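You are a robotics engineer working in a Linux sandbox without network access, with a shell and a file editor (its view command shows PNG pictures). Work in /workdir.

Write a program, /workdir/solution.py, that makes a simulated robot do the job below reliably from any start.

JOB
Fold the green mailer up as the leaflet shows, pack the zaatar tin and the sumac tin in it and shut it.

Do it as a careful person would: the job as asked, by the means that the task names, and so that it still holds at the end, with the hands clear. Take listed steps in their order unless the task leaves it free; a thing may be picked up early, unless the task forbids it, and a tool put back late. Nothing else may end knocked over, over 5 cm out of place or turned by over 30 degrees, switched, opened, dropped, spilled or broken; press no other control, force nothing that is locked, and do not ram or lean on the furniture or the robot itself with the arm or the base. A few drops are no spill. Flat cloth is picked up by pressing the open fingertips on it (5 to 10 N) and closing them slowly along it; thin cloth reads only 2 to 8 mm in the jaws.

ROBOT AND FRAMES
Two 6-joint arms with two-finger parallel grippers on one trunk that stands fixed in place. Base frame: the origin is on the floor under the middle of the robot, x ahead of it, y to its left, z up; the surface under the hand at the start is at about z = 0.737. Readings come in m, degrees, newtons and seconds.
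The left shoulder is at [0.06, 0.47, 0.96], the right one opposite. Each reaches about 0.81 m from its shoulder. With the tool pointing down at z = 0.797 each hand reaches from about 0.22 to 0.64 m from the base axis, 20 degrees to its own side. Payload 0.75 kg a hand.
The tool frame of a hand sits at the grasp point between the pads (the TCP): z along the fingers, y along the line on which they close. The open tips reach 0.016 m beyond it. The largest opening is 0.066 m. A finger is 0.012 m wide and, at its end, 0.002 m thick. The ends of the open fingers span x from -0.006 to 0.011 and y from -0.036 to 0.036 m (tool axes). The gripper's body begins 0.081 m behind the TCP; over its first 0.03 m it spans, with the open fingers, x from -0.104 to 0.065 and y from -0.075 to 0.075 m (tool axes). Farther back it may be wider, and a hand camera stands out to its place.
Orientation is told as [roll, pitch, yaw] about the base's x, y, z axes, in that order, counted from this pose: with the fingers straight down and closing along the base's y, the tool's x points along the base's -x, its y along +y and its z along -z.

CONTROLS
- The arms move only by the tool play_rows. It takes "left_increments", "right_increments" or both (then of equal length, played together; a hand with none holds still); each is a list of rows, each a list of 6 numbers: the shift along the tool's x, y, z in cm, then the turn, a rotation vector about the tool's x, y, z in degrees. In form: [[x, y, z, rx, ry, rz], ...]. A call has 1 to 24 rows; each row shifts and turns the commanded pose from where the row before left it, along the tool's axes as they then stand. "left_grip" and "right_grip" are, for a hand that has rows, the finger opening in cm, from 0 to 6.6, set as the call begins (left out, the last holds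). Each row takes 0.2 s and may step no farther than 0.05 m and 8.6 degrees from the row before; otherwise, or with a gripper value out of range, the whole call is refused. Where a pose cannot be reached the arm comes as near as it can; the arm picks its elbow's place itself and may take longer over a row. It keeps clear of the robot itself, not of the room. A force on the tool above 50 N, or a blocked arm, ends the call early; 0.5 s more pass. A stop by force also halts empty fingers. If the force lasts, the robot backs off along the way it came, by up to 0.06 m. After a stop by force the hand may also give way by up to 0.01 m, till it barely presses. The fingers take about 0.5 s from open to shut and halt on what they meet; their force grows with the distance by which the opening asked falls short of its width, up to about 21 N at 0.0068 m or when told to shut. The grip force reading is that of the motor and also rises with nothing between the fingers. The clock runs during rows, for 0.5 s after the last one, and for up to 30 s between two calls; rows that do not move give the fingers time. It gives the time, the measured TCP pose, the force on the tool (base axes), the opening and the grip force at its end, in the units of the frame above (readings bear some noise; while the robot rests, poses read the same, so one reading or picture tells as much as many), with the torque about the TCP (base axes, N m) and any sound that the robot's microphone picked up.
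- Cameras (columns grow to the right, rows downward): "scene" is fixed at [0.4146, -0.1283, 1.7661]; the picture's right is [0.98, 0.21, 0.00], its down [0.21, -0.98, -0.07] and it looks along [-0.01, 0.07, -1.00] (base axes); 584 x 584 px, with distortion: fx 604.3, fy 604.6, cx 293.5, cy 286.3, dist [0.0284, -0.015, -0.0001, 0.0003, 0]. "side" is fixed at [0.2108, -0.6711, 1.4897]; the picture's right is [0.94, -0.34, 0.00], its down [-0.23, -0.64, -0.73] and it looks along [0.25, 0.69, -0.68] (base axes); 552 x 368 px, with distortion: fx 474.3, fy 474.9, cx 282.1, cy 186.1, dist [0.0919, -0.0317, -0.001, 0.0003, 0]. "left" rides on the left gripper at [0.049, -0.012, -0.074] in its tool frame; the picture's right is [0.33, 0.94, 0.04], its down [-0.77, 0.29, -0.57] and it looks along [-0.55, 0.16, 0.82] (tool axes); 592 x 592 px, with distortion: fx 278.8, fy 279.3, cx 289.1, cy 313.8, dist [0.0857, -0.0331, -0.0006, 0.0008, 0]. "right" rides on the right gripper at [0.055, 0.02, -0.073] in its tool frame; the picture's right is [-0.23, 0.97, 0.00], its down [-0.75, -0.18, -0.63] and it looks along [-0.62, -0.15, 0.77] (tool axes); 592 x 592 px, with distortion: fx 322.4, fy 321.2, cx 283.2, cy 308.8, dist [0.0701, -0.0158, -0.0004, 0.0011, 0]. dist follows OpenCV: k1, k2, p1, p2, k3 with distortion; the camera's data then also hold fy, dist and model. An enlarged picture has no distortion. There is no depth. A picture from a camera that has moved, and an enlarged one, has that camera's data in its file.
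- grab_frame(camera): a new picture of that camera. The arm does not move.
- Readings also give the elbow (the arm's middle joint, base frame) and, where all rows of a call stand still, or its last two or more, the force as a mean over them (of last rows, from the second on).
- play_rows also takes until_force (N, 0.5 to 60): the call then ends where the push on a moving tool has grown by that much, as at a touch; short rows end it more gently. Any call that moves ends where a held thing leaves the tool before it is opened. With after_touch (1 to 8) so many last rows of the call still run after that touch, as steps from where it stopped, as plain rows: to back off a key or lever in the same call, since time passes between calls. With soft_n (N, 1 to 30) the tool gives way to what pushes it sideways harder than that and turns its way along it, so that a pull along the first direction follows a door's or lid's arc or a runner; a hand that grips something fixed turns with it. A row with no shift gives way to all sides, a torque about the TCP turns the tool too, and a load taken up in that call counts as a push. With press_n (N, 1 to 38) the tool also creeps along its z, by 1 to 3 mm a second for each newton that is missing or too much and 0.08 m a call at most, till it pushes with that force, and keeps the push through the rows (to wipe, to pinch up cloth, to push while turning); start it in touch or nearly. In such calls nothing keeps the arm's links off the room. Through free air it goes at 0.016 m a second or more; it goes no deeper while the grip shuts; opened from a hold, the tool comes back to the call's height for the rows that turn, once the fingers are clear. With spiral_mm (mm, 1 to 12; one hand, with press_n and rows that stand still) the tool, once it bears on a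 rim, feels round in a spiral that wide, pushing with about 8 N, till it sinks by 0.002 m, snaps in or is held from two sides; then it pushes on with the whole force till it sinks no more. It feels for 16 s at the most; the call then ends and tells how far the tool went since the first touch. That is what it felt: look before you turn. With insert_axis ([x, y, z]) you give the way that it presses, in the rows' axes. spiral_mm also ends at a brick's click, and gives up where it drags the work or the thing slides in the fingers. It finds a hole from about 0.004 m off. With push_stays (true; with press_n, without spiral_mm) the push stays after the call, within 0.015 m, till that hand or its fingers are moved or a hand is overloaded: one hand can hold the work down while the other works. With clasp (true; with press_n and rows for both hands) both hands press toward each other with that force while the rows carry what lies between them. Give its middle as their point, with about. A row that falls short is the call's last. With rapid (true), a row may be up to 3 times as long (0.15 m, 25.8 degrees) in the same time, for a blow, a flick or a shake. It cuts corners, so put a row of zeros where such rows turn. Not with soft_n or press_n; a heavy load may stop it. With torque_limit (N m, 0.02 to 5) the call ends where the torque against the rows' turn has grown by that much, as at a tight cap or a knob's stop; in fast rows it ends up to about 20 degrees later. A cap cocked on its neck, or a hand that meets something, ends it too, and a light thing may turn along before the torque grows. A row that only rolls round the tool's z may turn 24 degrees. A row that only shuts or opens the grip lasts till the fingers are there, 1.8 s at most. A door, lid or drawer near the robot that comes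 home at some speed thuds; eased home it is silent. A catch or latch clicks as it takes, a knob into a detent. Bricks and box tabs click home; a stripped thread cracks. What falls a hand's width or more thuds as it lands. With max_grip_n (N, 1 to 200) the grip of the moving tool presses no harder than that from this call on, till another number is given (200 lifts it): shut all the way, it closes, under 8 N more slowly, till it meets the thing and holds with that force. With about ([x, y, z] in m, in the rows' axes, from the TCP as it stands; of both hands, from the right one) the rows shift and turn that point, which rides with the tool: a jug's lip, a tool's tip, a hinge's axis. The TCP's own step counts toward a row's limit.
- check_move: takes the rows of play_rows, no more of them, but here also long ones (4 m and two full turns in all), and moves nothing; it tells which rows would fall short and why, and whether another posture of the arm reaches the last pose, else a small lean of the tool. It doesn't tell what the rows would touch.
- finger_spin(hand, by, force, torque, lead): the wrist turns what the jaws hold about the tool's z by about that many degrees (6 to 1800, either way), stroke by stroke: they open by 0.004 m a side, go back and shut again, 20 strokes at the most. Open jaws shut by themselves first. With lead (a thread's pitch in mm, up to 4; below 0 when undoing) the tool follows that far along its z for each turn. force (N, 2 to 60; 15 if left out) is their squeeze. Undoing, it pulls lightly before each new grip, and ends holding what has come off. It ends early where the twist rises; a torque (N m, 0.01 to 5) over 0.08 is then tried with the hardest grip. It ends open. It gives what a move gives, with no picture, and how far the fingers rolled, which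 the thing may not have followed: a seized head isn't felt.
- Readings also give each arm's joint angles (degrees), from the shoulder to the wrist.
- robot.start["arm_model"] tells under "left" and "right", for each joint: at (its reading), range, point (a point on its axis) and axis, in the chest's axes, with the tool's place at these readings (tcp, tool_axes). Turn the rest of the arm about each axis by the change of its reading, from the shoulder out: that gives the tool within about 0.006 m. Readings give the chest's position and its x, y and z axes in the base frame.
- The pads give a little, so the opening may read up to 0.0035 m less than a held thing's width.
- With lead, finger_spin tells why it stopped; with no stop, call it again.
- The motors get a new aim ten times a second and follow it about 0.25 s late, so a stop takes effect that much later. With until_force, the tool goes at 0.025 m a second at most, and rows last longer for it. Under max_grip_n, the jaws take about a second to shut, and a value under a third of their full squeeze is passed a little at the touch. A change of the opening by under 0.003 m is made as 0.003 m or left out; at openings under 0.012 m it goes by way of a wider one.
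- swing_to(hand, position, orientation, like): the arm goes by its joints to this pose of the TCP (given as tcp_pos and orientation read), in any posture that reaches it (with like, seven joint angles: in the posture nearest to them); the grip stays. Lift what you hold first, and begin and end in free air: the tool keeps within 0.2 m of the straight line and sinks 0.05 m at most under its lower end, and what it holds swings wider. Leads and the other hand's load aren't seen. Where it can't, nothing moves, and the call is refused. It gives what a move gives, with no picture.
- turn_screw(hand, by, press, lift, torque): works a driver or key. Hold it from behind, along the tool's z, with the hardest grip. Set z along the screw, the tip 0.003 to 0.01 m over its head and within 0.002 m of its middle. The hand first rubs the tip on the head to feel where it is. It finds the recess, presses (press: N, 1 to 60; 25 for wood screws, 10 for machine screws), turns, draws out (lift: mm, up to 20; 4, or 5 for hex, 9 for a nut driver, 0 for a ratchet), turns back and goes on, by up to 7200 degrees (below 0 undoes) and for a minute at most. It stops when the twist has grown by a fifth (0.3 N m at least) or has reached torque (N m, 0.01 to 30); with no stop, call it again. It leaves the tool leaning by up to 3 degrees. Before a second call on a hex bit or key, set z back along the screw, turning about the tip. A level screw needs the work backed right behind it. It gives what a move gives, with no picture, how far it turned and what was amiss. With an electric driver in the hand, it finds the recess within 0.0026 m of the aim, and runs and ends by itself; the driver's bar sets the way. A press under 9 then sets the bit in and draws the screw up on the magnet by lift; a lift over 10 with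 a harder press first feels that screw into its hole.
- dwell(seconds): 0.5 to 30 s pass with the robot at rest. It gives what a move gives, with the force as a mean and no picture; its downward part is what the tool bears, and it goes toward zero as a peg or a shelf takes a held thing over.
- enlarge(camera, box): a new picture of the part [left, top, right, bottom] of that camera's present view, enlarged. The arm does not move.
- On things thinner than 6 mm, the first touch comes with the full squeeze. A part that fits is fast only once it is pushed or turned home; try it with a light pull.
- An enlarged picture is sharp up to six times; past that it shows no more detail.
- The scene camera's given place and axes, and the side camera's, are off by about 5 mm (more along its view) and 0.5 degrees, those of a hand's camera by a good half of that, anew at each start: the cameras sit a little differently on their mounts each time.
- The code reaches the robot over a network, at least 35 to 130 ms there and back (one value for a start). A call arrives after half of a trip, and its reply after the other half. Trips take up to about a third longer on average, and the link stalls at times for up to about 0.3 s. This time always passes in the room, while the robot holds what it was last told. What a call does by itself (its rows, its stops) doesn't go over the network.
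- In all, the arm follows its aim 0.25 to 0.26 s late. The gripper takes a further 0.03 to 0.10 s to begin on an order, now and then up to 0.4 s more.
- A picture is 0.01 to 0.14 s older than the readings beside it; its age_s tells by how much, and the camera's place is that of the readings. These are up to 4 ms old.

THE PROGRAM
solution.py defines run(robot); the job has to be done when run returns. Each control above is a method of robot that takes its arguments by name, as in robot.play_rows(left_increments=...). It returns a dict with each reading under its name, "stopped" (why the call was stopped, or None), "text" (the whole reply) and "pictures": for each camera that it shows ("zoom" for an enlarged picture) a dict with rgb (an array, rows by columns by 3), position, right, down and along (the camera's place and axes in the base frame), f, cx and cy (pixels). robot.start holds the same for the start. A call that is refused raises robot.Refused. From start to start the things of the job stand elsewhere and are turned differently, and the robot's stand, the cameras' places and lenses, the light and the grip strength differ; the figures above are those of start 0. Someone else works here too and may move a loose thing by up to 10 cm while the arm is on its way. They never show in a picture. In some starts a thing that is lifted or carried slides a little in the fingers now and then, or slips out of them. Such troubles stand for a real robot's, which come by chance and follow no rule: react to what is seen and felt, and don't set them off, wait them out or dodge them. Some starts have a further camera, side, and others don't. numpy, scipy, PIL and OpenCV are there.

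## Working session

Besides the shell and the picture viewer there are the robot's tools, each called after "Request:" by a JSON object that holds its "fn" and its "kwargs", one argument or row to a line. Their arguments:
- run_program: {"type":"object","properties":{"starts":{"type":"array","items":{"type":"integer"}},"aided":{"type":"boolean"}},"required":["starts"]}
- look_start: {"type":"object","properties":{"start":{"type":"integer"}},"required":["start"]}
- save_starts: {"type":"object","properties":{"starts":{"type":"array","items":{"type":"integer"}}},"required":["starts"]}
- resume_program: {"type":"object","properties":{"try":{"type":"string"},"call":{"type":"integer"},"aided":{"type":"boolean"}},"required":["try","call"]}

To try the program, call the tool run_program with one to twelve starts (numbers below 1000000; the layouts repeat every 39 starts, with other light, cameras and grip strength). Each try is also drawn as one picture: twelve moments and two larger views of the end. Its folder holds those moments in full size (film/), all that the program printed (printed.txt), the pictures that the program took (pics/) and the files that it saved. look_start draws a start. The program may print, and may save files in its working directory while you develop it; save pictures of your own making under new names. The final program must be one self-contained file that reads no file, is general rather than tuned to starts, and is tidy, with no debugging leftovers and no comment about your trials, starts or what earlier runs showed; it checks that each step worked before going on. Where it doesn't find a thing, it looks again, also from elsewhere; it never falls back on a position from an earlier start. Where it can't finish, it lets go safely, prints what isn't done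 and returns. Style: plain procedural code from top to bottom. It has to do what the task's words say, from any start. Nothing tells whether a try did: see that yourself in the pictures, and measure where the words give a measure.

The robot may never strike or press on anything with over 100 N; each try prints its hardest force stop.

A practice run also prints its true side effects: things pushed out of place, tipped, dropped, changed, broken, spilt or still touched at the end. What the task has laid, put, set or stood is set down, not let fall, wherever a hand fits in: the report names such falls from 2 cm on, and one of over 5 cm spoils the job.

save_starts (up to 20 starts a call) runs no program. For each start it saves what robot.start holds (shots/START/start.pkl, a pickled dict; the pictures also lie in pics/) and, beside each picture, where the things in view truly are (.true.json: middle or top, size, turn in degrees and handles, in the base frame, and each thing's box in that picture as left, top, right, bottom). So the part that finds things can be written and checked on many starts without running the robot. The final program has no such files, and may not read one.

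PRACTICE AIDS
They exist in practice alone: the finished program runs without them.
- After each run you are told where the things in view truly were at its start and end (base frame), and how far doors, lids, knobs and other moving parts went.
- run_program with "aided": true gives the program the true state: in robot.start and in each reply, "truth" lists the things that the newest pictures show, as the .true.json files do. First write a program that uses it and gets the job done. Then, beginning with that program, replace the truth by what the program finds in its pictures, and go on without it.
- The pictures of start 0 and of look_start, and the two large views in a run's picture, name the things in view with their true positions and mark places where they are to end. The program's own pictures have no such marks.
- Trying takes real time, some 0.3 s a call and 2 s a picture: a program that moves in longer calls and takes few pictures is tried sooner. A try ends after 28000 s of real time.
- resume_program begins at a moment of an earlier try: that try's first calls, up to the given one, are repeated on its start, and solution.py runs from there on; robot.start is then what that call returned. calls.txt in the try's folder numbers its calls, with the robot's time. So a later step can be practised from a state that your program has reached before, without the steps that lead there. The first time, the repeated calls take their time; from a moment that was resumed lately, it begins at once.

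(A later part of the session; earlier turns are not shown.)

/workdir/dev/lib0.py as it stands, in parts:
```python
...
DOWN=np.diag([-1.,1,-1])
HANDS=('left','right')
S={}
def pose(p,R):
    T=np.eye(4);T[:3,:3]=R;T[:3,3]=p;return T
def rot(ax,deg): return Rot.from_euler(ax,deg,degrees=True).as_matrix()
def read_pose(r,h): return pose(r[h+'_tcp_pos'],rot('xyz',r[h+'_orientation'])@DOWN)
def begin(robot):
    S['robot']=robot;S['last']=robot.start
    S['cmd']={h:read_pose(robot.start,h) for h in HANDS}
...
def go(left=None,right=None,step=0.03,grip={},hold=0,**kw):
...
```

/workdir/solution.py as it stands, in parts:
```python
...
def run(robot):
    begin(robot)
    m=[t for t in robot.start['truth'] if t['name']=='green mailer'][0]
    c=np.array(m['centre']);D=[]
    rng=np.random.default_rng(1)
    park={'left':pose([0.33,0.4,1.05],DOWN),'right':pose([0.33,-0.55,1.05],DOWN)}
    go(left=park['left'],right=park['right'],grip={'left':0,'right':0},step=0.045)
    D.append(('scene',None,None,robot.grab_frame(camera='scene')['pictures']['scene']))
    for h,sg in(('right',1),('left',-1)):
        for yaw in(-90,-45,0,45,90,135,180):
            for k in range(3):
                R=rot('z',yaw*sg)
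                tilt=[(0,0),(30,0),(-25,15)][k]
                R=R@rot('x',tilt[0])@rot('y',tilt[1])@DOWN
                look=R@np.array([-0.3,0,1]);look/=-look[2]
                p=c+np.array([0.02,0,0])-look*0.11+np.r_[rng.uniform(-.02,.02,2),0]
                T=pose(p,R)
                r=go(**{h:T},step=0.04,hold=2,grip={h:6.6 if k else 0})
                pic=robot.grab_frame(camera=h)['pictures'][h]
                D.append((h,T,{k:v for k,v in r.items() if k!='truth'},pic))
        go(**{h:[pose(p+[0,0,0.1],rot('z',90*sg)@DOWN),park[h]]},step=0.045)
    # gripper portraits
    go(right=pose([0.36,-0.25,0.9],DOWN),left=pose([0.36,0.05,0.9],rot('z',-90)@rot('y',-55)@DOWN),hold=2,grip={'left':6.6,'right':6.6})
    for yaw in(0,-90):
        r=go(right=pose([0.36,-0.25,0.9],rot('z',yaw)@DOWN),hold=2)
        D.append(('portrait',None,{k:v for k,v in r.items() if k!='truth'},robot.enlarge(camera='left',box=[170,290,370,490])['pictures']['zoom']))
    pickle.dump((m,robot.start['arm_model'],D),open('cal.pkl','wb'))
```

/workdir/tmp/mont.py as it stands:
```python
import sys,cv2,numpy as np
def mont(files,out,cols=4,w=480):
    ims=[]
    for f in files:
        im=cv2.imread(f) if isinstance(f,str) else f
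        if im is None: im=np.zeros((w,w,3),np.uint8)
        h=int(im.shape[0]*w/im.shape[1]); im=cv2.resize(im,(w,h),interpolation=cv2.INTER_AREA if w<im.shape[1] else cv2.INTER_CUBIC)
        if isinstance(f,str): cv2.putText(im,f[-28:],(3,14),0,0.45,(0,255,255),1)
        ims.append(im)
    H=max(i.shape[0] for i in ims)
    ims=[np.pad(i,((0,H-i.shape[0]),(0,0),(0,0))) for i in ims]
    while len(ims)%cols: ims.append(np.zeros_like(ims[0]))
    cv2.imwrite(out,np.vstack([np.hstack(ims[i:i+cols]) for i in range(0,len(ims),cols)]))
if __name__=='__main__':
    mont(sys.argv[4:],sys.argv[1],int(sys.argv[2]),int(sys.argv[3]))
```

View /workdir/tmp/m.png

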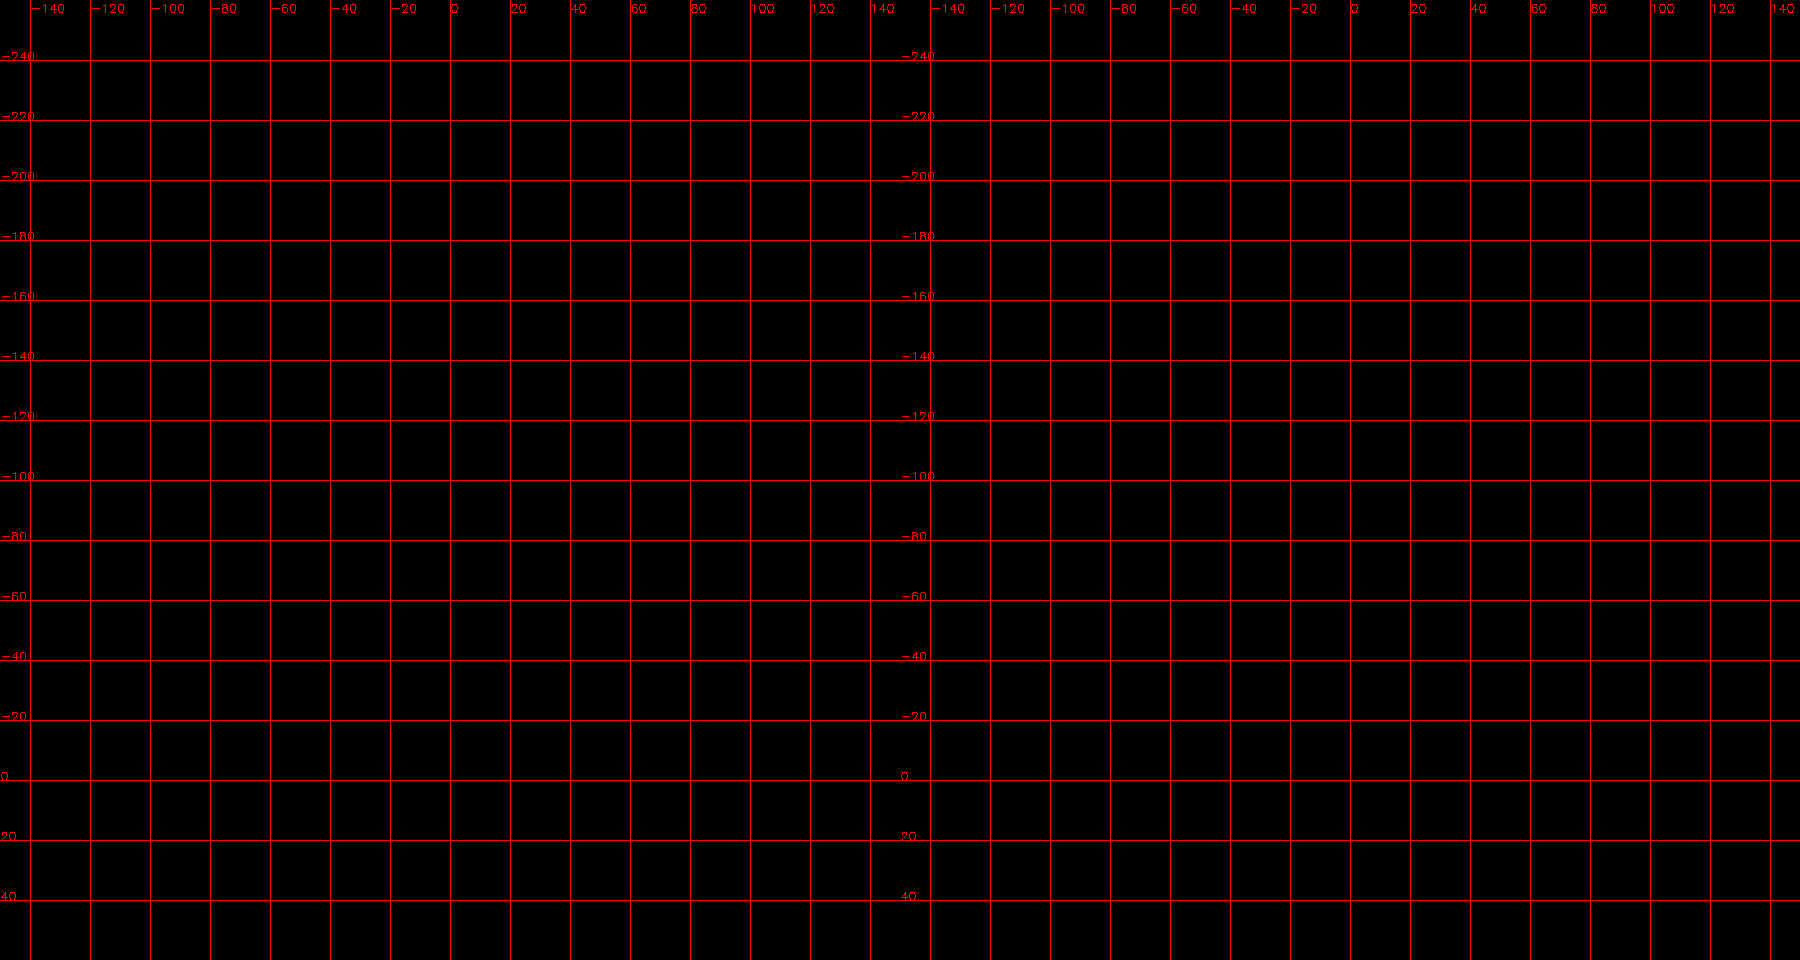

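```bash
cd /workdir; cat > tmp/por.py <<'E'
import pickle,cv2,numpy as np,glob,sys
sys.path[:0]=['dev','tmp']
from lib0 import *
from mont import mont
m,am,D=pickle.load(open('runs/005_start0/cal.pkl','rb'))
for h,T,r,c in D[1:-2]:
    M=read_pose(r,h); e=(M[:3,3]-T[:3,3])*1000
    if abs(e).max()>11: print(h,e.round(),r[h+'_joint angles'],r['text'][:60].replace('\n',' '))
m,am,D=pickle.load(open('runs/005_start19/cal.pkl','rb'))
print()
for h,T,r,c in D[1:-2]:
    M=read_pose(r,h); e=(M[:3,3]-T[:3,3])*1000
    if abs(e).max()>11: print(h,e.round(),r[h+'_joint angles'],r['text'][:60].replace('\n',' '))
ims=[]
for (k,_,r,c),ax in zip(D[-2:],(0,1)):
    T=read_pose(r,'right')
    A,Z=np.meshgrid(np.arange(-150,150,1/2),np.arange(-260,60,1/2))
    L=np.zeros(A.shape+(3,));L[...,ax]=A/1000;L[...,2]=Z/1000
    P=L@T[:3,:3].T+T[:3,3]-c['position']
    x=P@c['right']/(P@c['along'])*c['f']+c['cx']; y=P@c['down']/(P@c['along'])*c['f']+c['cy']
    o=cv2.remap(c['rgb'][...,::-1].copy(),x.astype('f'),y.astype('f'),cv2.INTER_CUBIC)
    o=(255*(o/255)**0.5).astype(np.uint8)
    for t in range(-140,150,20): cv2.line(o,((t+150)*2,0),((t+150)*2,2000),(0,0,255)); cv2.putText(o,str(t),((t+150)*2,12),0,0.35,(0,0,255))
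    for t in range(-240,60,20): cv2.line(o,(0,(t+260)*2),(2000,(t+260)*2),(0,0,255)); cv2.putText(o,str(t),(0,(t+260)*2),0,0.35,(0,0,255))
    ims.append(o)
mont(ims,'tmp/m.png',2,600)
E
python3 tmp/por.py
```

```text
right [  8.  -1. -11.] [43.4, 37.6, 0.0, 77.1, 2.3, 68.7, 87.5] t: 12.3 left_tcp_pos: [0.3314, 0.4001, 1.05] left_orientatio
right [-3. -6. 16.] [37.5, 67.8, 0.0, 16.6, 13.8, 115.2, 88.5] t: 16.9 left_tcp_pos: [0.3314, 0.4001, 1.05] left_orientatio
right [ -6. -11. -17.] [46.4, 26.9, 0.0, 97.7, 0.2, 51.9, 46.6] t: 19.4 left_tcp_pos: [0.3314, 0.4001, 1.05] left_orientatio
right [ -4.  -8. -18.] [25.5, 16.3, 0.0, 125.2, 56.8, 34.8, -22.0] t: 21.2 left_tcp_pos: [0.3314, 0.4001, 1.05] left_orientatio
right [ -6. -10. -19.] [41.7, 23.0, 0.0, 105.1, 0.7, 48.3, -3.7] t: 26.3 left_tcp_pos: [0.3314, 0.4002, 1.05] left_orientatio
right [ -7. -10. -12.] [19.1, 33.5, 0.0, 91.0, 31.4, 69.2, -42.1] t: 28.1 left_tcp_pos: [0.3314, 0.4002, 1.05] left_orientatio
right [ -7. -10. -18.] [38.1, 29.9, 0.0, 92.7, 0.9, 53.9, -52.4] t: 33.2 left_tcp_pos: [0.3313, 0.4002, 1.05] left_orientatio
right [ -6. -10. -17.] [62.4, 27.4, 0.0, 102.9, -37.3, 54.9, 0.0] t: 37.6 left_tcp_pos: [0.3313, 0.4002, 1.05] left_orientatio
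right [-13. -22.  -3.] [39.0, 67.9, 0.0, 19.2, -1.7, 112.4, -96.4] t: 41.5 left_tcp_pos: [0.3313, 0.4002, 1.05] left_orientatio
right [-12. -23. -27.] [50.1, 16.8, 0.0, 129.3, -87.3, 17.8, 1.7] t: 44.4 left_tcp_pos: [0.3313, 0.4002, 1.05] left_orientatio
right [-17. -23. -15.] [40.2, 25.9, 0.0, 99.4, 1.7, 44.9, -140.9] t: 46.8 left_tcp_pos: [0.3313, 0.4002, 1.05] left_orientatio
right [-16. -22.  -7.] [50.2, 48.9, 0.0, 58.1, -18.9, 87.0, -125.0] t: 48.6 left_tcp_pos: [0.3313, 0.4002, 1.05] left_orientatio
right [-12.  -8. -23.] [34.9, 19.1, 0.0, 120.0, 34.4, 14.0, -173.9] t: 50.9 left_tcp_pos: [0.3313, 0.4002, 1.05] left_orientatio
left [-27. 174.  63.] [55.7, 63.0, 0.0, 14.1, -0.1, 102.7, 118.8] t: 59.7 left_tcp_pos: [0.3911, -0.015, 0.9106] left_orientat
left [-100.  169.   62.] [55.7, 62.6, 0.0, 15.0, -0.1, 102.3, 118.8] t: 60.5 left_tcp_pos: [0.391, -0.0149, 0.9105] left_orientat
left [-26. 192.  10.] [61.1, 20.8, 0.0, 113.4, -58.8, 13.8, 173.7] t: 62.5 left_tcp_pos: [0.3367, 0.0526, 0.8575] left_orientat
left [-37. 189.  19.] [62.2, 32.2, 0.0, 82.0, -14.7, 56.8, 88.7] t: 65.0 left_tcp_pos: [0.3391, 0.0323, 0.8669] left_orientat
left [-81. 195.  26.] [63.2, 61.3, 0.0, 25.9, -14.5, 100.5, 82.9] t: 66.2 left_tcp_pos: [0.3581, -0.0117, 0.8743] left_orienta
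left [-16. 212. -19.] [41.1, 21.5, 0.0, 122.7, 93.4, 24.1, -35.8] t: 69.0 left_tcp_pos: [0.3467, 0.112, 0.8289] left_orientati
left [-49. 219.  -6.] [61.7, 24.0, 0.0, 104.4, -19.0, 30.2, 48.9] t: 71.4 left_tcp_pos: [0.3201, 0.0559, 0.8421] left_orientat
left [-67. 214.   5.] [72.1, 42.3, 0.0, 72.0, -35.9, 72.7, 64.1] t: 73.2 left_tcp_pos: [0.3233, 0.019, 0.8529] left_orientati
left [-27. 188.  12.] [38.0, 30.2, 0.0, 90.9, 34.7, 51.5, -18.4] t: 75.8 left_tcp_pos: [0.3987, 0.0924, 0.8602] left_orientat
left [-40. 210. -11.] [58.6, 25.1, 0.0, 103.4, -17.1, 30.5, -0.5] t: 78.3 left_tcp_pos: [0.3412, 0.0674, 0.8365] left_orientat
left [-38. 225. -13.] [75.4, 30.0, 0.0, 107.8, -68.9, 49.2, 60.1] t: 80.1 left_tcp_pos: [0.3103, 0.0697, 0.8346] left_orientat
left [-42. 176.  28.] [44.8, 44.6, 0.0, 56.9, 11.2, 79.7, -35.1] t: 82.7 left_tcp_pos: [0.419, 0.0601, 0.8757] left_orientati
left [-28. 198.  -4.] [52.8, 24.2, 0.0, 103.2, -12.0, 30.5, -55.0] t: 85.1 left_tcp_pos: [0.3742, 0.0905, 0.8438] left_orientat
left [-10. 208. -11.] [60.0, 21.6, 0.0, 130.3, -132.9, 32.2, 70.7] t: 87.2 left_tcp_pos: [0.3528, 0.1189, 0.8374] left_orientat
left [-54. 184.  27.] [55.3, 49.4, 0.0, 48.0, -9.5, 88.2, -62.1] t: 90.0 left_tcp_pos: [0.3971, 0.0406, 0.8751] left_orientat
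left [-46. 180.  16.] [52.5, 29.8, 0.0, 88.9, -10.1, 39.0, -103.1] t: 92.4 left_tcp_pos: [0.4068, 0.0547, 0.8637] left_orientat
left [-10. 175.   4.] [48.4, 22.1, 0.0, 111.9, 23.2, 7.9, -138.2] t: 93.6 left_tcp_pos: [0.3897, 0.082, 0.8522] left_orientati
left [-49. 168.  20.] [62.2, 67.5, 0.0, 18.1, -28.6, 100.8, -102.2] t: 96.0 left_tcp_pos: [0.4108, 0.0047, 0.8678] left_orientat
left [-35. 166.   8.] [52.4, 38.7, 0.0, 72.9, -8.9, 52.9, -149.7] t: 98.5 left_tcp_pos: [0.4254, 0.0354, 0.8556] left_orientat
left [-25. 146.   8.] [44.0, 34.5, 0.0, 82.4, 17.2, 43.0, -175.7] t: 99.8 left_tcp_pos: [0.4332, 0.0531, 0.8557] left_orientat
left [-63. 168. -13.] [73.8, 68.0, 0.0, 32.2, -49.1, 89.1, -126.5] t: 102.4 left_tcp_pos: [0.3653, -0.0407, 0.8345] left_orient

right [13. -2. -4.] [56.6, 12.6, 0.0, 122.0, -37.7, 37.5, 172.7] t: 7.7 left_tcp_pos: [0.3315, 0.4014, 1.0488] left_orientati
right [ 12.  -1. -10.] [34.6, 24.9, 0.0, 98.4, 2.4, 60.9, 78.3] t: 12.8 left_tcp_pos: [0.3315, 0.4014, 1.0488] left_orientat
right [13.  1. -1.] [27.7, 0.0, 0.0, 140.1, 35.8, 18.0, 40.9] t: 14.6 left_tcp_pos: [0.3315, 0.4014, 1.0488] left_orientat
right [12. -1. -7.] [29.8, 55.7, 0.0, 47.0, 10.2, 108.4, 78.4] t: 17.3 left_tcp_pos: [0.3315, 0.4015, 1.0488] left_orientat
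right [12. -3. -6.] [35.9, 19.9, 0.0, 106.0, 2.4, 58.2, 34.6] t: 19.7 left_tcp_pos: [0.3315, 0.4015, 1.0488] left_orientat
right [15. -2. -3.] [10.3, 11.7, 0.0, 125.2, 41.1, 49.7, -18.0] t: 21.6 left_tcp_pos: [0.3315, 0.4015, 1.0488] left_orientat
right [12. -2. -2.] [41.7, 43.7, 0.0, 68.7, -5.5, 98.5, 44.6] t: 24.2 left_tcp_pos: [0.3315, 0.4015, 1.0488] left_orientat
right [13. -1. -5.] [30.4, 16.9, 0.0, 110.4, 1.8, 56.8, -15.6] t: 26.6 left_tcp_pos: [0.3315, 0.4015, 1.0488] left_orientat
right [11. -2. -5.] [8.9, 33.0, 0.0, 90.1, 24.5, 80.8, -44.5] t: 28.5 left_tcp_pos: [0.3315, 0.4015, 1.0488] left_orientat
right [12. -1. -7.] [18.7, 50.7, 0.0, 57.4, 10.3, 104.5, -71.7] t: 35.4 left_tcp_pos: [0.3315, 0.4015, 1.0488] left_orientat
right [12. -1. -3.] [53.4, 16.2, 0.0, 115.9, -32.6, 53.4, -13.1] t: 38.0 left_tcp_pos: [0.3315, 0.4015, 1.0488] left_orientat
right [12. -1. -9.] [32.5, 69.6, 0.0, 19.9, -5.3, 123.0, -105.1] t: 42.4 left_tcp_pos: [0.3315, 0.4016, 1.0488] left_orientat
right [14. -2. -5.] [36.8, 7.4, 0.0, 129.8, -25.9, 22.2, -72.8] t: 45.1 left_tcp_pos: [0.3315, 0.4015, 1.0488] left_orientat
right [11. -3. -6.] [42.9, 46.7, 0.0, 63.5, -19.3, 93.7, -135.7] t: 49.4 left_tcp_pos: [0.3315, 0.4016, 1.0488] left_orientat
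right [15.  7. -8.] [21.4, 14.8, 0.0, 118.0, 25.6, 34.1, -174.9] t: 51.6 left_tcp_pos: [0.3315, 0.4015, 1.0488] left_orientat
left [-28. 268.  81.] [57.4, 60.7, 0.0, 14.2, 0.1, 104.8, 112.0] t: 60.1 left_tcp_pos: [0.3729, -0.0201, 0.9336] left_orienta
left [-101.  263.   81.] [57.4, 61.1, 0.0, 13.2, 0.1, 105.3, 112.1] t: 61.4 left_tcp_pos: [0.3732, -0.0204, 0.9343] left_orienta
left [-22. 298.  25.] [59.3, 15.7, 0.0, 118.2, -54.1, 6.2, 160.9] t: 63.8 left_tcp_pos: [0.3246, 0.0585, 0.8777] left_orientat
left [-36. 295.  35.] [62.9, 25.9, 0.0, 88.8, -13.8, 52.2, 81.2] t: 66.4 left_tcp_pos: [0.3233, 0.038, 0.8881] left_orientati
left [-82. 287.  46.] [65.9, 64.1, 0.0, 16.0, -17.3, 108.1, 75.4] t: 68.0 left_tcp_pos: [0.3406, -0.0194, 0.8993] left_orienta
left [ -3. 309.   7.] [40.3, 17.7, 0.0, 118.5, 68.5, 29.8, -16.6] t: 70.8 left_tcp_pos: [0.3425, 0.1089, 0.8603] left_orientat
left [-41. 319.  18.] [62.1, 20.4, 0.0, 103.1, -14.0, 36.0, 36.7] t: 73.3 left_tcp_pos: [0.3108, 0.0566, 0.8706] left_orientat
left [-65. 314.  26.] [74.1, 38.1, 0.0, 74.8, -36.9, 73.1, 57.4] t: 75.1 left_tcp_pos: [0.3081, 0.0186, 0.879] left_orientati
left [-15. 277.  37.] [39.7, 30.6, 0.0, 82.9, 29.2, 61.7, -17.0] t: 77.9 left_tcp_pos: [0.3933, 0.0814, 0.8902] left_orientat
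left [-33. 307.  13.] [59.3, 21.9, 0.0, 101.3, -12.5, 37.0, -12.6] t: 80.3 left_tcp_pos: [0.3315, 0.0645, 0.8658] left_orientat
left [-28. 325.  13.] [75.7, 23.7, 0.0, 111.2, -68.8, 46.9, 51.5] t: 82.2 left_tcp_pos: [0.3026, 0.07, 0.8658] left_orientatio
left [-34. 262.  51.] [47.4, 47.7, 0.0, 45.5, 8.5, 90.4, -38.0] t: 84.8 left_tcp_pos: [0.4098, 0.0461, 0.9042] left_orientat
left [-16. 292.  20.] [53.3, 22.1, 0.0, 99.5, -8.4, 37.7, -66.3] t: 87.3 left_tcp_pos: [0.3698, 0.0841, 0.8727] left_orientat
left [  4. 307.  10.] [57.7, 15.3, 0.0, 130.7, -134.3, 23.0, 61.6] t: 89.5 left_tcp_pos: [0.3492, 0.1173, 0.8631] left_orientat
left [-51. 270.  49.] [58.1, 50.9, 0.0, 40.4, -11.6, 95.4, -68.6] t: 92.4 left_tcp_pos: [0.3831, 0.0266, 0.9017] left_orientat
left [-40. 266.  37.] [53.9, 28.9, 0.0, 84.2, -7.5, 46.0, -112.1] t: 94.8 left_tcp_pos: [0.3959, 0.0407, 0.8904] left_orientat
left [ -6. 273.  25.] [46.8, 18.0, 0.0, 113.6, 53.7, 12.8, -176.3] t: 96.4 left_tcp_pos: [0.3771, 0.08, 0.8782] left_orientatio
left [-55. 254.  47.] [65.9, 63.7, 0.0, 20.5, -31.8, 101.6, -107.4] t: 99.2 left_tcp_pos: [0.3875, -0.0087, 0.9002] left_orienta
left [-37. 251.  35.] [55.4, 36.9, 0.0, 69.6, -10.0, 58.9, -154.8] t: 101.6 left_tcp_pos: [0.406, 0.0204, 0.8879] left_orientat
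left [-25. 230.  37.] [47.4, 32.8, 0.0, 77.4, 11.4, 51.1, -175.0] t: 102.9 left_tcp_pos: [0.4161, 0.0378, 0.8898] left_orienta
left [-76. 263.   9.] [77.5, 60.5, 0.0, 43.4, -52.2, 86.5, -127.4] t: 105.5 left_tcp_pos: [0.3357, -0.0462, 0.8621] left_orient
```

View /workdir/tmp/m.png

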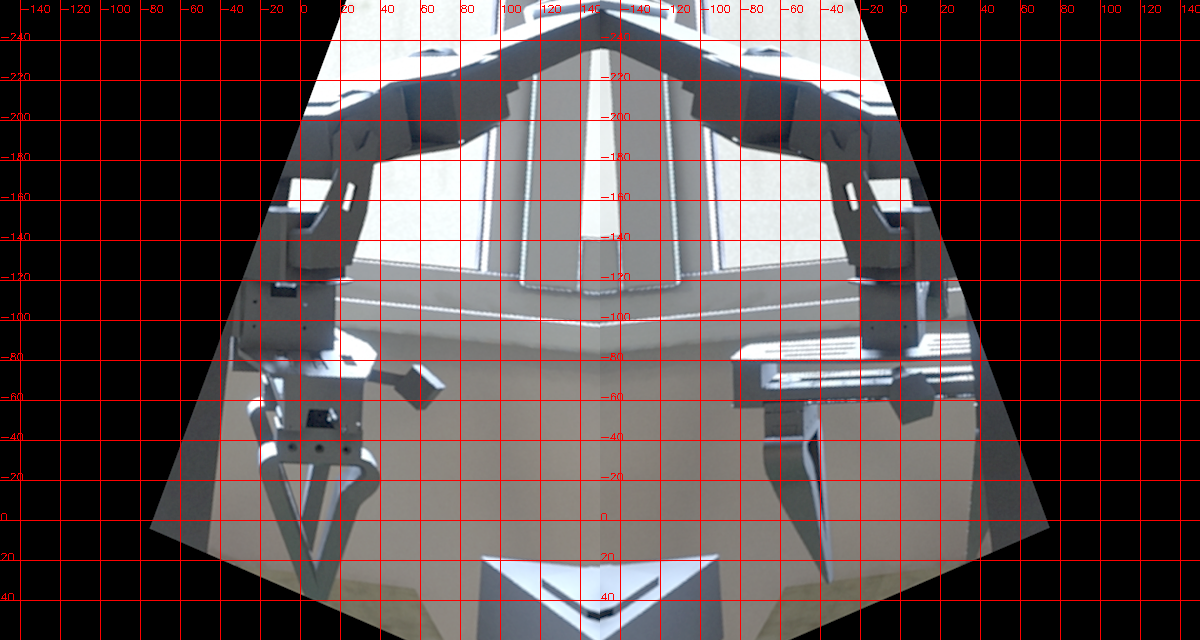

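```bash
cd /workdir
cat > dev/vis0.py <<'E'
import numpy as np,cv2
from scipy.spatial.transform import Rotation as Rot
from scipy.ndimage import map_coordinates
from scipy.optimize import least_squares
HALF=[(278.3,0),(278.3,55.6),(276.6,64),(271.9,71.2),(264.7,75.9),(256.3,77.6),(229,77.6),(229,82.4),(222.5,82.4),(206,128.3),(166.5,128.3),(150,120.3),(137,112.5),(126,103),(119,94),(116,82.4),(114,82.4),(114,90),(112.5,90),(110,120.5),(96.5,145),(66,145),(62.5,141),(60.5,141),(60.5,148.3),(56.5,148.3),(56.2,155),(53.5,208.3),(-53.5,208.3),(-56.2,155),(-56.5,148.3),(-60.5,148.3),(-60.5,141),(-62.5,141),(-66,145),(-96.5,145),(-110,120.5),(-112.5,90),(-114,90),(-114,11),(-107.5,9),(-104,4.5),(-103,0)]
OUT=np.array(HALF+[(u,-v) for u,v in HALF[-2:0:-1]])/1000
def outline(step=0.003):
    P=[];N=[]
    for a,b in zip(OUT,np.roll(OUT,-1,0)):
        L=np.linalg.norm(b-a)
        if L<0.005: continue
        n=max(1,int(L/step));t=(b-a)/L
        for i in range(n): P.append(a+(b-a)*(i+.5)/n);N.append([t[1],-t[0]])
    return np.c_[np.array(P),np.zeros(len(P))],np.c_[np.array(N),np.zeros(len(P))]
def campose(c):
    T=np.eye(4);U,_,V=np.linalg.svd(np.c_[c['right'],c['down'],c['along']]);T[:3,:3]=U@V;T[:3,3]=c['position'];return T
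def proj(c,T,P):
    Q=(P-T[:3,3])@T[:3,:3];z=np.maximum(Q[...,2],1e-3);x=Q[...,0]/z;y=Q[...,1]/z
    k=c.get('dist',np.zeros(5));r2=np.minimum(x*x+y*y,3);g=1+k[0]*r2+k[1]*r2*r2
    return np.stack([(x*g+2*k[2]*x*y+k[3]*(r2+2*x*x))*c['f']+c['cx'],(y*g+k[2]*(r2+2*y*y)+2*k[3]*x*y)*c.get('fy',c['f'])+c['cy']],-1)
def twist(x):
    T=np.eye(4);T[:3,:3]=Rot.from_rotvec(x[3:6]).as_matrix();T[:3,3]=x[:3];return T
def green(rgb):
    f=cv2.GaussianBlur(rgb.astype('f'),(0,0),0.7);return (f[...,1]-f[...,0])/(f[...,1]+f[...,0]+20),f
def fitcam(c,B):
    P,N=outline();P=P@B[:3,:3].T+B[:3,3];N=N@B[:3,:3].T
    g,f=green(c['rgb']);T=campose(c);gr=f[...,1]-f[...,0]
    for rad in(40,30,20,12,6,4,3):
        Pz=P.copy();Pz[:,2]+=np.where(((T[:3,3]-P)*N).sum(1)>0,-.0015,.0015)
        p=proj(c,T,Pz);t=proj(c,T,Pz+np.cross([0,0,1],N)*1e-3)-p;n=np.c_[t[:,1],-t[:,0]];n/=np.linalg.norm(n,axis=1)[:,None]+1e-12
        n*=np.sign(((proj(c,T,Pz+N*1e-3)-p)*n).sum(1))[:,None]
        s=np.arange(-rad-3,rad+3.1,.5);q=p[:,None]+n[:,None]*s[:,None]
        smp=lambda im:map_coordinates(im,[q[...,1],q[...,0]],order=1,cval=np.nan)
        G=smp(g);Rr=smp(f[...,0]);X=smp(gr)
        d=X[:,4:-8]-X[:,8:-4]
        ok=(G[:,:-12]>0.08)&(G[:,12:]<0.04)&(Rr[:,12:]>70)
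        d=np.nan_to_num(np.where(ok,d,0));i=d.argmax(1);good=d.max(1)>8
        m=p+n*s[6:-6][i][:,None]
        if good.sum()<30: return None
        fun=lambda x:np.r_[((proj(c,T@twist(x),Pz[good])-m[good])*n[good]).sum(1),x[:3]*rad*10]
        r=least_squares(fun,np.zeros(6),loss='cauchy',f_scale=max(.5,rad/5),x_scale=[.001]*3+[.005]*3)
        T=T@twist(r.x)
    return T,good.sum(),np.median(abs(r.fun))
E
cat > tmp/c.py <<'E'
import pickle,sys
sys.path[:0]=['dev','tmp']
from lib0 import *
from vis0 import *
np.set_printoptions(suppress=True,precision=1,linewidth=200)
for s,yaw in((0,-2.3),(19,2.1)):
    m,am,D=pickle.load(open(f'runs/005_start{s}/cal.pkl','rb'))
    B=pose(m['centre'],rot('z',yaw));out=[]
    L=set()
    for h,T,r,c in D[1:-2]:
        for l in r['text'].split('\n'):
            if not l.startswith(('left','right','chest','t:')): L.add(l[:250])
        f=fitcam(c,B)
        if f is None or f[2]>0.5 or f[1]<100: continue
        M=read_pose(r,h);Tt=f[0]@np.linalg.inv(campose(c))@M
        E=np.linalg.inv(M)@Tt
        out.append((h,M,Tt,r[h+'_joint angles'],r[h+'_wrist_force'],r[h+'_torque']))
        if h=='right' and s==0: print(h,f[1],round(f[2],2),'base',(Tt[:3,3]-M[:3,3])*1000,Rot.from_matrix(Tt[:3,:3]@M[:3,:3].T).as_rotvec(degrees=True),'tool',E[:3,3]*1000,Rot.from_matrix(E[:3,:3]).as_rotvec(degrees=True))
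    pickle.dump((am,out),open(f'tmp/cal{s}.pkl','wb'));print(len(out),list(L)[:3])
E
python3 tmp/c.py
```

```text
right 117 0.04 base [ 3.6 -5.5 -2.2] [-0.9  1.3  0.6] tool [-5.5  3.6  2.2] [ 1.3 -0.9 -0.6]
right 193 0.01 base [ 7.6 -6.6  0.6] [-1.2  0.6 -0.4] tool [-6.6  7.1  2.9] [ 0.6 -1.2 -0.2]
right 186 0.09 base [ 3.2 -4.6 -1.4] [0.1 1.6 0.9] tool [-4.4  3.5 -1.4] [ 1.8 -0.3 -0.4]
right 104 0.04 base [ 4.2 -3.1 -1.5] [-0.9  1.4  0.6] tool [-5.2  0.9  1.2] [ 1.7  0.4 -0.5]
right 226 0.04 base [ 4.3 -0.7 -2.8] [-0.8  1.3  0.7] tool [-3.7  1.   3.5] [ 1.5  0.6 -0.4]
right 213 0.03 base [ 0.2 -6.4 -4.8] [-0.9  1.8  0.8] tool [-6.  -2.6  4.6] [ 2.1  0.4 -0.4]
right 118 0.39 base [ 4.7  5.3 -4.6] [-1.9  0.7 -0.3] tool [-4.4  5.1  5. ] [1.9 0.7 0.2]
right 236 0.02 base [2.2 5.  0.4] [0.7 0.9 1.3] tool [-2.2  4.4  2.4] [-0.8  1.5 -0.6]
right 238 0.02 base [ 2.6 -2.4 -0.1] [-0.8  1.4  0.5] tool [-2.8 -2.1  0.4] [ 1.   1.1 -0.8]
right 173 0.06 base [ 0.8  0.7 -2.2] [-0.9  1.2  0.5] tool [-0.9 -0.1  2.2] [-0.3  1.5 -0.5]
right 229 0.04 base [-1.   3.5  1. ] [0.3 1.1 1.2] tool [-1.8  3.2  0.9] [-1.1  1.1 -0.7]
right 223 0.03 base [ 2.8 -0.6 -1.1] [-1.4  1.  -0.2] tool [-1.9 -1.7  1.7] [ 0.4  1.6 -0.5]
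right 111 0.06 base [-1.5 -0.3 -2.5] [-0.8  1.2  0.6] tool [0.4 1.6 2.4] [-1.3  0.7 -0.6]
right 212 0.04 base [-3.  -0.1  2.2] [-0.2  1.2  0.9] tool [-0.   3.7 -0.5] [-1.3  0.6 -0.6]
right 273 0.03 base [ 3.  -3.2 -2. ] [-1.3  0.2 -0.1] tool [ 2.4 -1.8  3.8] [-0.1  1.2 -0.6]
right 163 0.03 base [-10.   -6.7  -9.9] [-2.4  3.5  0.8] tool [-2.2  7.8 13.3] [-4.2 -0.4 -1. ]
right 244 0.02 base [ 7.4 -2.  -1.3] [-1.1 -1.  -0.3] tool [ 5.6 -2.5  4.8] [ 0.   1.4 -0.6]
right 155 0.02 base [-0.6 -7.2  1. ] [-0.8  1.2 -0.1] tool [-0.5  7.   1.7] [-0.8 -1.1 -0.4]
right 177 0.04 base [-0.7  0.4 -4.6] [-0.2  1.4  1.3] tool [-2.   1.5  3.9] [ 0.  -1.8 -0.7]
40 []
39 []
```

```bash
cd /workdir; python3 - <<'E'
s=open('dev/vis0.py').read()
s=s.replace("m=p+n*s[6:-6][i][:,None]","w=np.maximum(d-0.5*d.max(1)[:,None],0)*(abs(np.arange(d.shape[1])-i[:,None])<=4);m=p+n*((w*s[6:-6]).sum(1)/(w.sum(1)+1e-9))[:,None]").replace("(40,30,20,12,6,4,3)","(40,30,20,12,6,4,3,3)")
open('dev/vis0.py','w').write(s)
E
python3 tmp/c.py >/dev/null; cat > tmp/k.py <<'E'
import pickle,sys
sys.path[:0]=['dev','tmp']
from lib0 import *
from vis0 import *
np.set_printoptions(suppress=True,precision=1,linewidth=200)
J=[0,1,3,4,5,6]
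def fk(a,q):
    T=np.eye(4);ax=[];pt=[]
    for j,x in zip(J,q):
        w=np.array(a['axis'][j]);w/=np.linalg.norm(w);p=np.array(a['point'][j])+[0,0,.96]
        ax.append(T[:3,:3]@w);pt.append(T[:3,:3]@p+T[:3,3])
        R=Rot.from_rotvec(w*np.radians(x-a['at'][j])).as_matrix();T=T@pose(p-R@p,R)
    return T@pose(np.array(a['tcp'])+[0,0,.96],np.array(a['tool_axes']).T),np.array(ax),np.array(pt)
def grav(a,q):
    T,ax,pt=fk(a,q);C=[(2,(pt[1]+pt[2])/2,.8),(4,(pt[2]+pt[4])/2,.8),(6,(pt[4]+T[:3,3])/2,.8)]
    return np.array([sum(np.cross(c-pt[j],[0,0,-9.8*m])@ax[j] for k,c,m in C if j<k) for j in range(6)])
if __name__=='__main__':
  for s in(0,19):
    am,out=pickle.load(open(f'tmp/cal{s}.pkl','rb'))
    for h in('right','left'):
        O=[o for o in out if o[0]==h];Q=[np.array(o[3])[J] for o in O];G=[grav(am[h],q) for q in Q]
        print(s,h,len(O),'fk-read',np.abs([(fk(am[h],q)[0]-o[1])[:3,3]*1000 for q,o in zip(Q,O)]).max(0),'rawpos',np.mean([(o[2]-o[1])[:3,3]*1000 for o in O],0),np.std([(o[2]-o[1])[:3,3]*1000 for o in O],0))
        for name,use in(('off+cam',[1]*6+[1]*6+[0]*6+[0]*6),('+sag',[1]*12+[0]*6+[1]*6),('+base',[1]*18+[0]*6),('all',[1]*24)):
            use=np.array(use)
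            def res(x):
                x=x*use;R=[]
                for q,o,g in zip(Q,O,G):
                    T=twist(np.r_[x[12:15]/1000,np.radians(x[15:18])/5])@fk(am[h],q+x[:6]+x[18:]*g/10)[0]@twist(np.r_[x[6:9]/1000,np.radians(x[9:12])])
                    R.append(np.r_[(T-o[2])[:3,3]*1000,Rot.from_matrix(T[:3,:3]@o[2][:3,:3].T).as_rotvec(degrees=True)*4])
                return np.array(R)
            r=least_squares(lambda x:np.r_[res(x).ravel(),x*.2],np.zeros(24),loss='soft_l1')
            print('  ',name,np.median(abs(res(r.x)),0)*1.48,r.x[use>0])
E
python3 tmp/k.py
```

```text
0 right 19 fk-read [0.7 0.6 0.7] rawpos [ 1.5 -2.  -1.8] [3.9 3.5 2.6]
   off+cam [0.7 0.9 1.1 1.  0.7 0.7] [-0.4  0.7 -1.1  0.1  1.9 -0.5 -2.1  2.4  1.2  0.1  0.  -0.5]
   +sag [0.6 0.7 1.3 1.2 0.8 0.7] [-0.4  0.4 -0.3  0.2  2.  -0.5 -2.3  2.3  1.5  0.1  0.  -0.5 -0.   0.5 -3.1 -2.   0.5  0. ]
   +base [0.5 0.7 0.9 0.9 0.4 0.4] [ 0.2  0.3 -0.7 -0.   1.7 -0.3 -2.2  2.5  2.7  0.1 -0.  -0.3 -0.7 -0.3  2.8  0.1  1.8 -1.3]
   all [0.6 0.5 1.1 0.8 0.5 0.5] [ 0.4 -0.  -0.1  0.   1.7 -0.3 -2.3  2.4  2.9  0.1 -0.  -0.3 -1.1 -2.   2.  -0.4  2.3 -2.3 -0.   0.4 -2.4 -2.  -0.8  0. ]
0 left 19 fk-read [0.4 0.5 0.6] rawpos [ 0.3 -2.6 -4.3] [1.9 3.  2.2]
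   off+cam [0.5 0.8 0.5 1.  1.1 0.8] [ 0.6  0.8 -0.6 -2.3  0.1 -0.6 -0.9 -0.2  1.4  0.  -0.2  0.6]
   +sag [0.7 0.7 0.9 1.2 0.9 0.7] [ 0.6  0.9 -0.  -2.3  0.2 -0.6 -1.  -0.2  1.3  0.1 -0.2  0.6 -0.  -0.1 -1.9  0.  -2.9 -0. ]
   +base [0.6 0.9 0.7 0.8 0.7 0.5] [ 0.   0.8 -0.5 -2.1  0.1 -0.7 -1.  -0.2  1.1  0.1 -0.2  0.7  1.3 -0.7 -2.  -0.2 -1.9 -2.5]
   all [0.5 0.7 0.8 0.8 0.8 0.5] [ 0.1  1.1 -0.3 -2.1  0.2 -0.6 -1.1 -0.2  1.2  0.1 -0.2  0.6  1.3 -0.2 -1.4 -0.1 -1.9 -2.4  0.  -0.2 -1.2  0.8 -1.7 -0. ]
19 right 21 fk-read [0.5 0.6 0.4] rawpos [0.3 3.  1.7] [1.8 2.7 1.9]
   off+cam [0.5 1.4 0.5 0.7 0.7 0.4] [ 1.1  0.4 -0.5 -2.3 -0.   2.5  1.6  0.1 -2.6  0.1 -0.1  2.5]
   +sag [0.6 1.2 0.5 0.6 0.6 0.4] [ 1.1  0.4 -0.8 -2.3  0.   2.5  1.6  0.1 -2.5  0.1 -0.1  2.5  0.  -0.1  1.3  4.3  0.2  0. ]
   +base [0.4 0.7 0.3 0.3 0.5 0.3] [ 1.7 -0.3 -0.5 -2.5  0.1  2.3  1.5 -0.  -2.7  0.1 -0.1  2.3 -2.8  0.4 -2.  -1.1  2.8 -5.2]
   all [0.3 0.8 0.3 0.3 0.5 0.3] [ 1.6 -0.3 -0.8 -2.5  0.1  2.3  1.6 -0.  -2.8  0.1 -0.1  2.3 -2.7  1.2 -1.9 -0.9  2.5 -4.5  0.   0.   1.4  1.3 -0.2 -0. ]
19 left 18 fk-read [0.6 0.5 0.6] rawpos [-0.7  0.9  2.5] [2.6 3.7 3.2]
   off+cam [1.  1.3 2.4 1.7 1.8 1.2] [-0.3 -0.   0.1  1.  -0.2  0.2 -0.5 -2.7 -4.3 -0.3 -0.5 -0.2]
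   +sag [1.1 1.3 2.2 1.7 1.8 1.2] [-0.3  0.4 -0.7  1.  -0.3  0.2 -0.4 -2.7 -4.7 -0.3 -0.6 -0.2 -0.  -0.5  2.4 -0.9 -3.5  0. ]
   +base [0.8 1.7 2.1 2.2 0.5 1.1] [ 0.2 -0.7  0.5  0.8 -0.   0.2 -0.5 -2.8 -5.4 -0.2 -0.4 -0.2 -1.5 -4.  -2.6 -0.7  2.   1.8]
   all [0.9 1.8 1.5 1.8 0.5 1. ] [ 0.1 -1.2  0.3  0.8 -0.1  0.3 -0.6 -2.8 -5.6 -0.2 -0.5 -0.3 -1.2 -4.8 -3.2 -0.8  1.8  1.2 -0.   0.3  1.8  0.3 -4.4  0. ]
```

```bash
cd /workdir
cat >> dev/lib0.py <<'E'
SH={'left':np.array([.06,.47,.96]),'right':np.array([.06,-.47,.96])}
MIR={'left':np.array([-1,1,1,-1,1,-1]),'right':np.ones(6)}
TIP=np.array([.0025,0,.016])
def fk(h,q):
    q=q*MIR[h];A=rot('z',q[0]);F=A@rot('y',q[1]+q[2]-90)
    R=F@rot('XYX',q[3:])@rot('y',90)
    return pose(SH[h]+A@rot('y',q[1])@[.05955,0,.3]+F[:,0]*.3+R[:,2]*.1997,R)
def ik(h,T):
    w=T[:3,3]-T[:3,2]*.1997-SH[h];q1=np.degrees(np.arctan2(w[1],w[0]));r=np.hypot(w[0],w[1]);d=np.linalg.norm(w);a=np.hypot(.05955,.3)
    el=np.arctan2(w[2],r)+np.arccos(np.clip((a*a+d*d-.09)/(2*a*d),-1,1))
    q2=90-np.degrees(el+np.arctan2(.05955,.3))
    p=np.degrees(np.arctan2(a*np.sin(el)-w[2],r-a*np.cos(el)))
    W=Rot.from_matrix((rot('z',q1)@rot('y',p)).T@T[:3,:3]@rot('y',-90)).as_euler('XYX',degrees=True)
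    return np.r_[q1,q2,p+90-q2,W]*MIR[h]
def truth(r=None): return {t['name'].replace('green mailer','').strip():t for t in (r or S['last'])['truth']}
def setbox():
    m=truth()[''];S['B']=pose(m['centre'],rot('z',m['yaw']+90))
def tool(p,lean=0,toward=0,spin=0,off=(0,0,0)):
    """tip at box mm p; body leans by `lean` toward box azimuth `toward`; spin 0: closing along v"""
    R=rot('z',toward)@rot('y',lean)@rot('z',spin-toward)@DOWN
    return S['B']@pose(np.array(p)/1000-R@(TIP+np.array(off)/1000),R)
def tip(h):
    T=np.linalg.inv(S['B'])@read_pose(S['last'],h);return np.round((T[:3,3]+T[:3,:3]@TIP)*1000,1).tolist()
def show(tag,keys=None,hs=('right',)):
    T=truth();m=T.get('')
    ab=lambda k:''.join(w[0] for w in k.split())
    d=np.round((np.linalg.inv(S['B'])@np.r_[m['centre'],1])[:3]*1000).astype(int).tolist() if m else None
    print(tag,*[(tip(h),S['last'][h+'_wrist_force']) for h in hs],d,m and (m['yaw'],m['tilt']),' '.join(f"{ab(k)}={t['now']:.0f}" for k,t in sorted(T.items()) if 'now' in t and abs(t['now'])>0.9),*[l for l in S['last']['text'].split('\n') if 'sound' in l or 'hear' in l])
def zoom(cam,p=(0,0,0),size=300):
    c=S['robot'].start['pictures'].get(cam) or S.get(cam) or S['robot'].grab_frame(camera=cam)['pictures'][cam];S[cam]=c
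    P=(S['B']@np.r_[np.array(p)/1000,1])[:3]-c['position'];z=P@c['along']
    x=P@c['right']/z*c['f']+c['cx'];y=P@c['down']/z*c['f']+c['cy'];k=size/2000/z*c['f'];H,W=c['rgb'].shape[:2]
    return S['robot'].enlarge(camera=cam,box=[int(max(0,x-k)),int(max(0,y-k)),int(min(W,x+k)),int(min(H,y+k))])
E
cat > dev/e3.py <<'E'
def run(robot):
    begin(robot);setbox()
    L=lambda w:tool((0,20,w),25,115,0)
    R=lambda v,w,l=40:tool((0,v,w),l,-90,0)
    go(left=L(60),right=R(-228,60),grip={'left':0,'right':0})
    go(left=L(-12),right=R(-228,-6),step=0.01);show('down',hs=HANDS)
    zoom('side',(0,-150,0),300)
    for v in(-218,-212,-208,-204):
        go(right=R(v,-6),step=0.004);show(v)
    robot.grab_frame(camera='right');zoom('side',(0,-150,0),300)
    for a in(2,5,8,12,20,30):
        r=111-a*0.5
        go(right=R(-93-r*np.cos(np.radians(a)),r*np.sin(np.radians(a))),step=0.004);show(a)
    robot.grab_frame(camera='right');zoom('side',(0,-150,0),300)
E
cat dev/lib0.py dev/e3.py > solution.py; python3 - <<'E'
import sys,pickle;sys.path[:0]=['dev']
from lib0 import *
for s in(0,5,17,30):
  d=pickle.load(open(f'shots/{s}/start.pkl','rb'))
  for h in HANDS: print(np.round(ik(h,read_pose(d,h))-np.delete(d['arm_model'][h]['at'],2),2),d['arm_model'][h]['point'][1],d['chest position'])
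E
```

```text
[-0.   -0.03  0.04 -0.04 -0.08  0.01] [0.06, 0.47, 0.0] [-0.0001, -0.0001, 0.96]
[-0.02  0.05 -0.03 -0.02 -0.02  0.06] [0.06, -0.47, 0.0] [-0.0001, -0.0001, 0.96]
[ 0.04  0.01 -0.   -0.08 -0.05  0.03] [0.06, 0.47, 0.0] [0.0001, 0.0001, 0.9598]
[ 0.02 -0.08  0.08 -0.02 -0.08  0.13] [0.06, -0.47, 0.0] [0.0001, 0.0001, 0.9598]
[-0.01  0.03  0.03  0.01 -0.07  0.06] [0.06, 0.47, 0.0] [0.0, -0.0001, 0.96]
[-0.01 -0.27  0.6  -0.01 -0.29  0.08] [0.06, -0.47, 0.0] [0.0, -0.0001, 0.96]
[-0.    0.02 -0.    0.06 -0.07 -0.01] [0.06, 0.47, 0.0] [0.0002, -0.0, 0.96]
[-0.02  0.03 -0.   -0.01 -0.04  0.06] [0.06, -0.47, 0.0] [0.0002, -0.0, 0.96]
```

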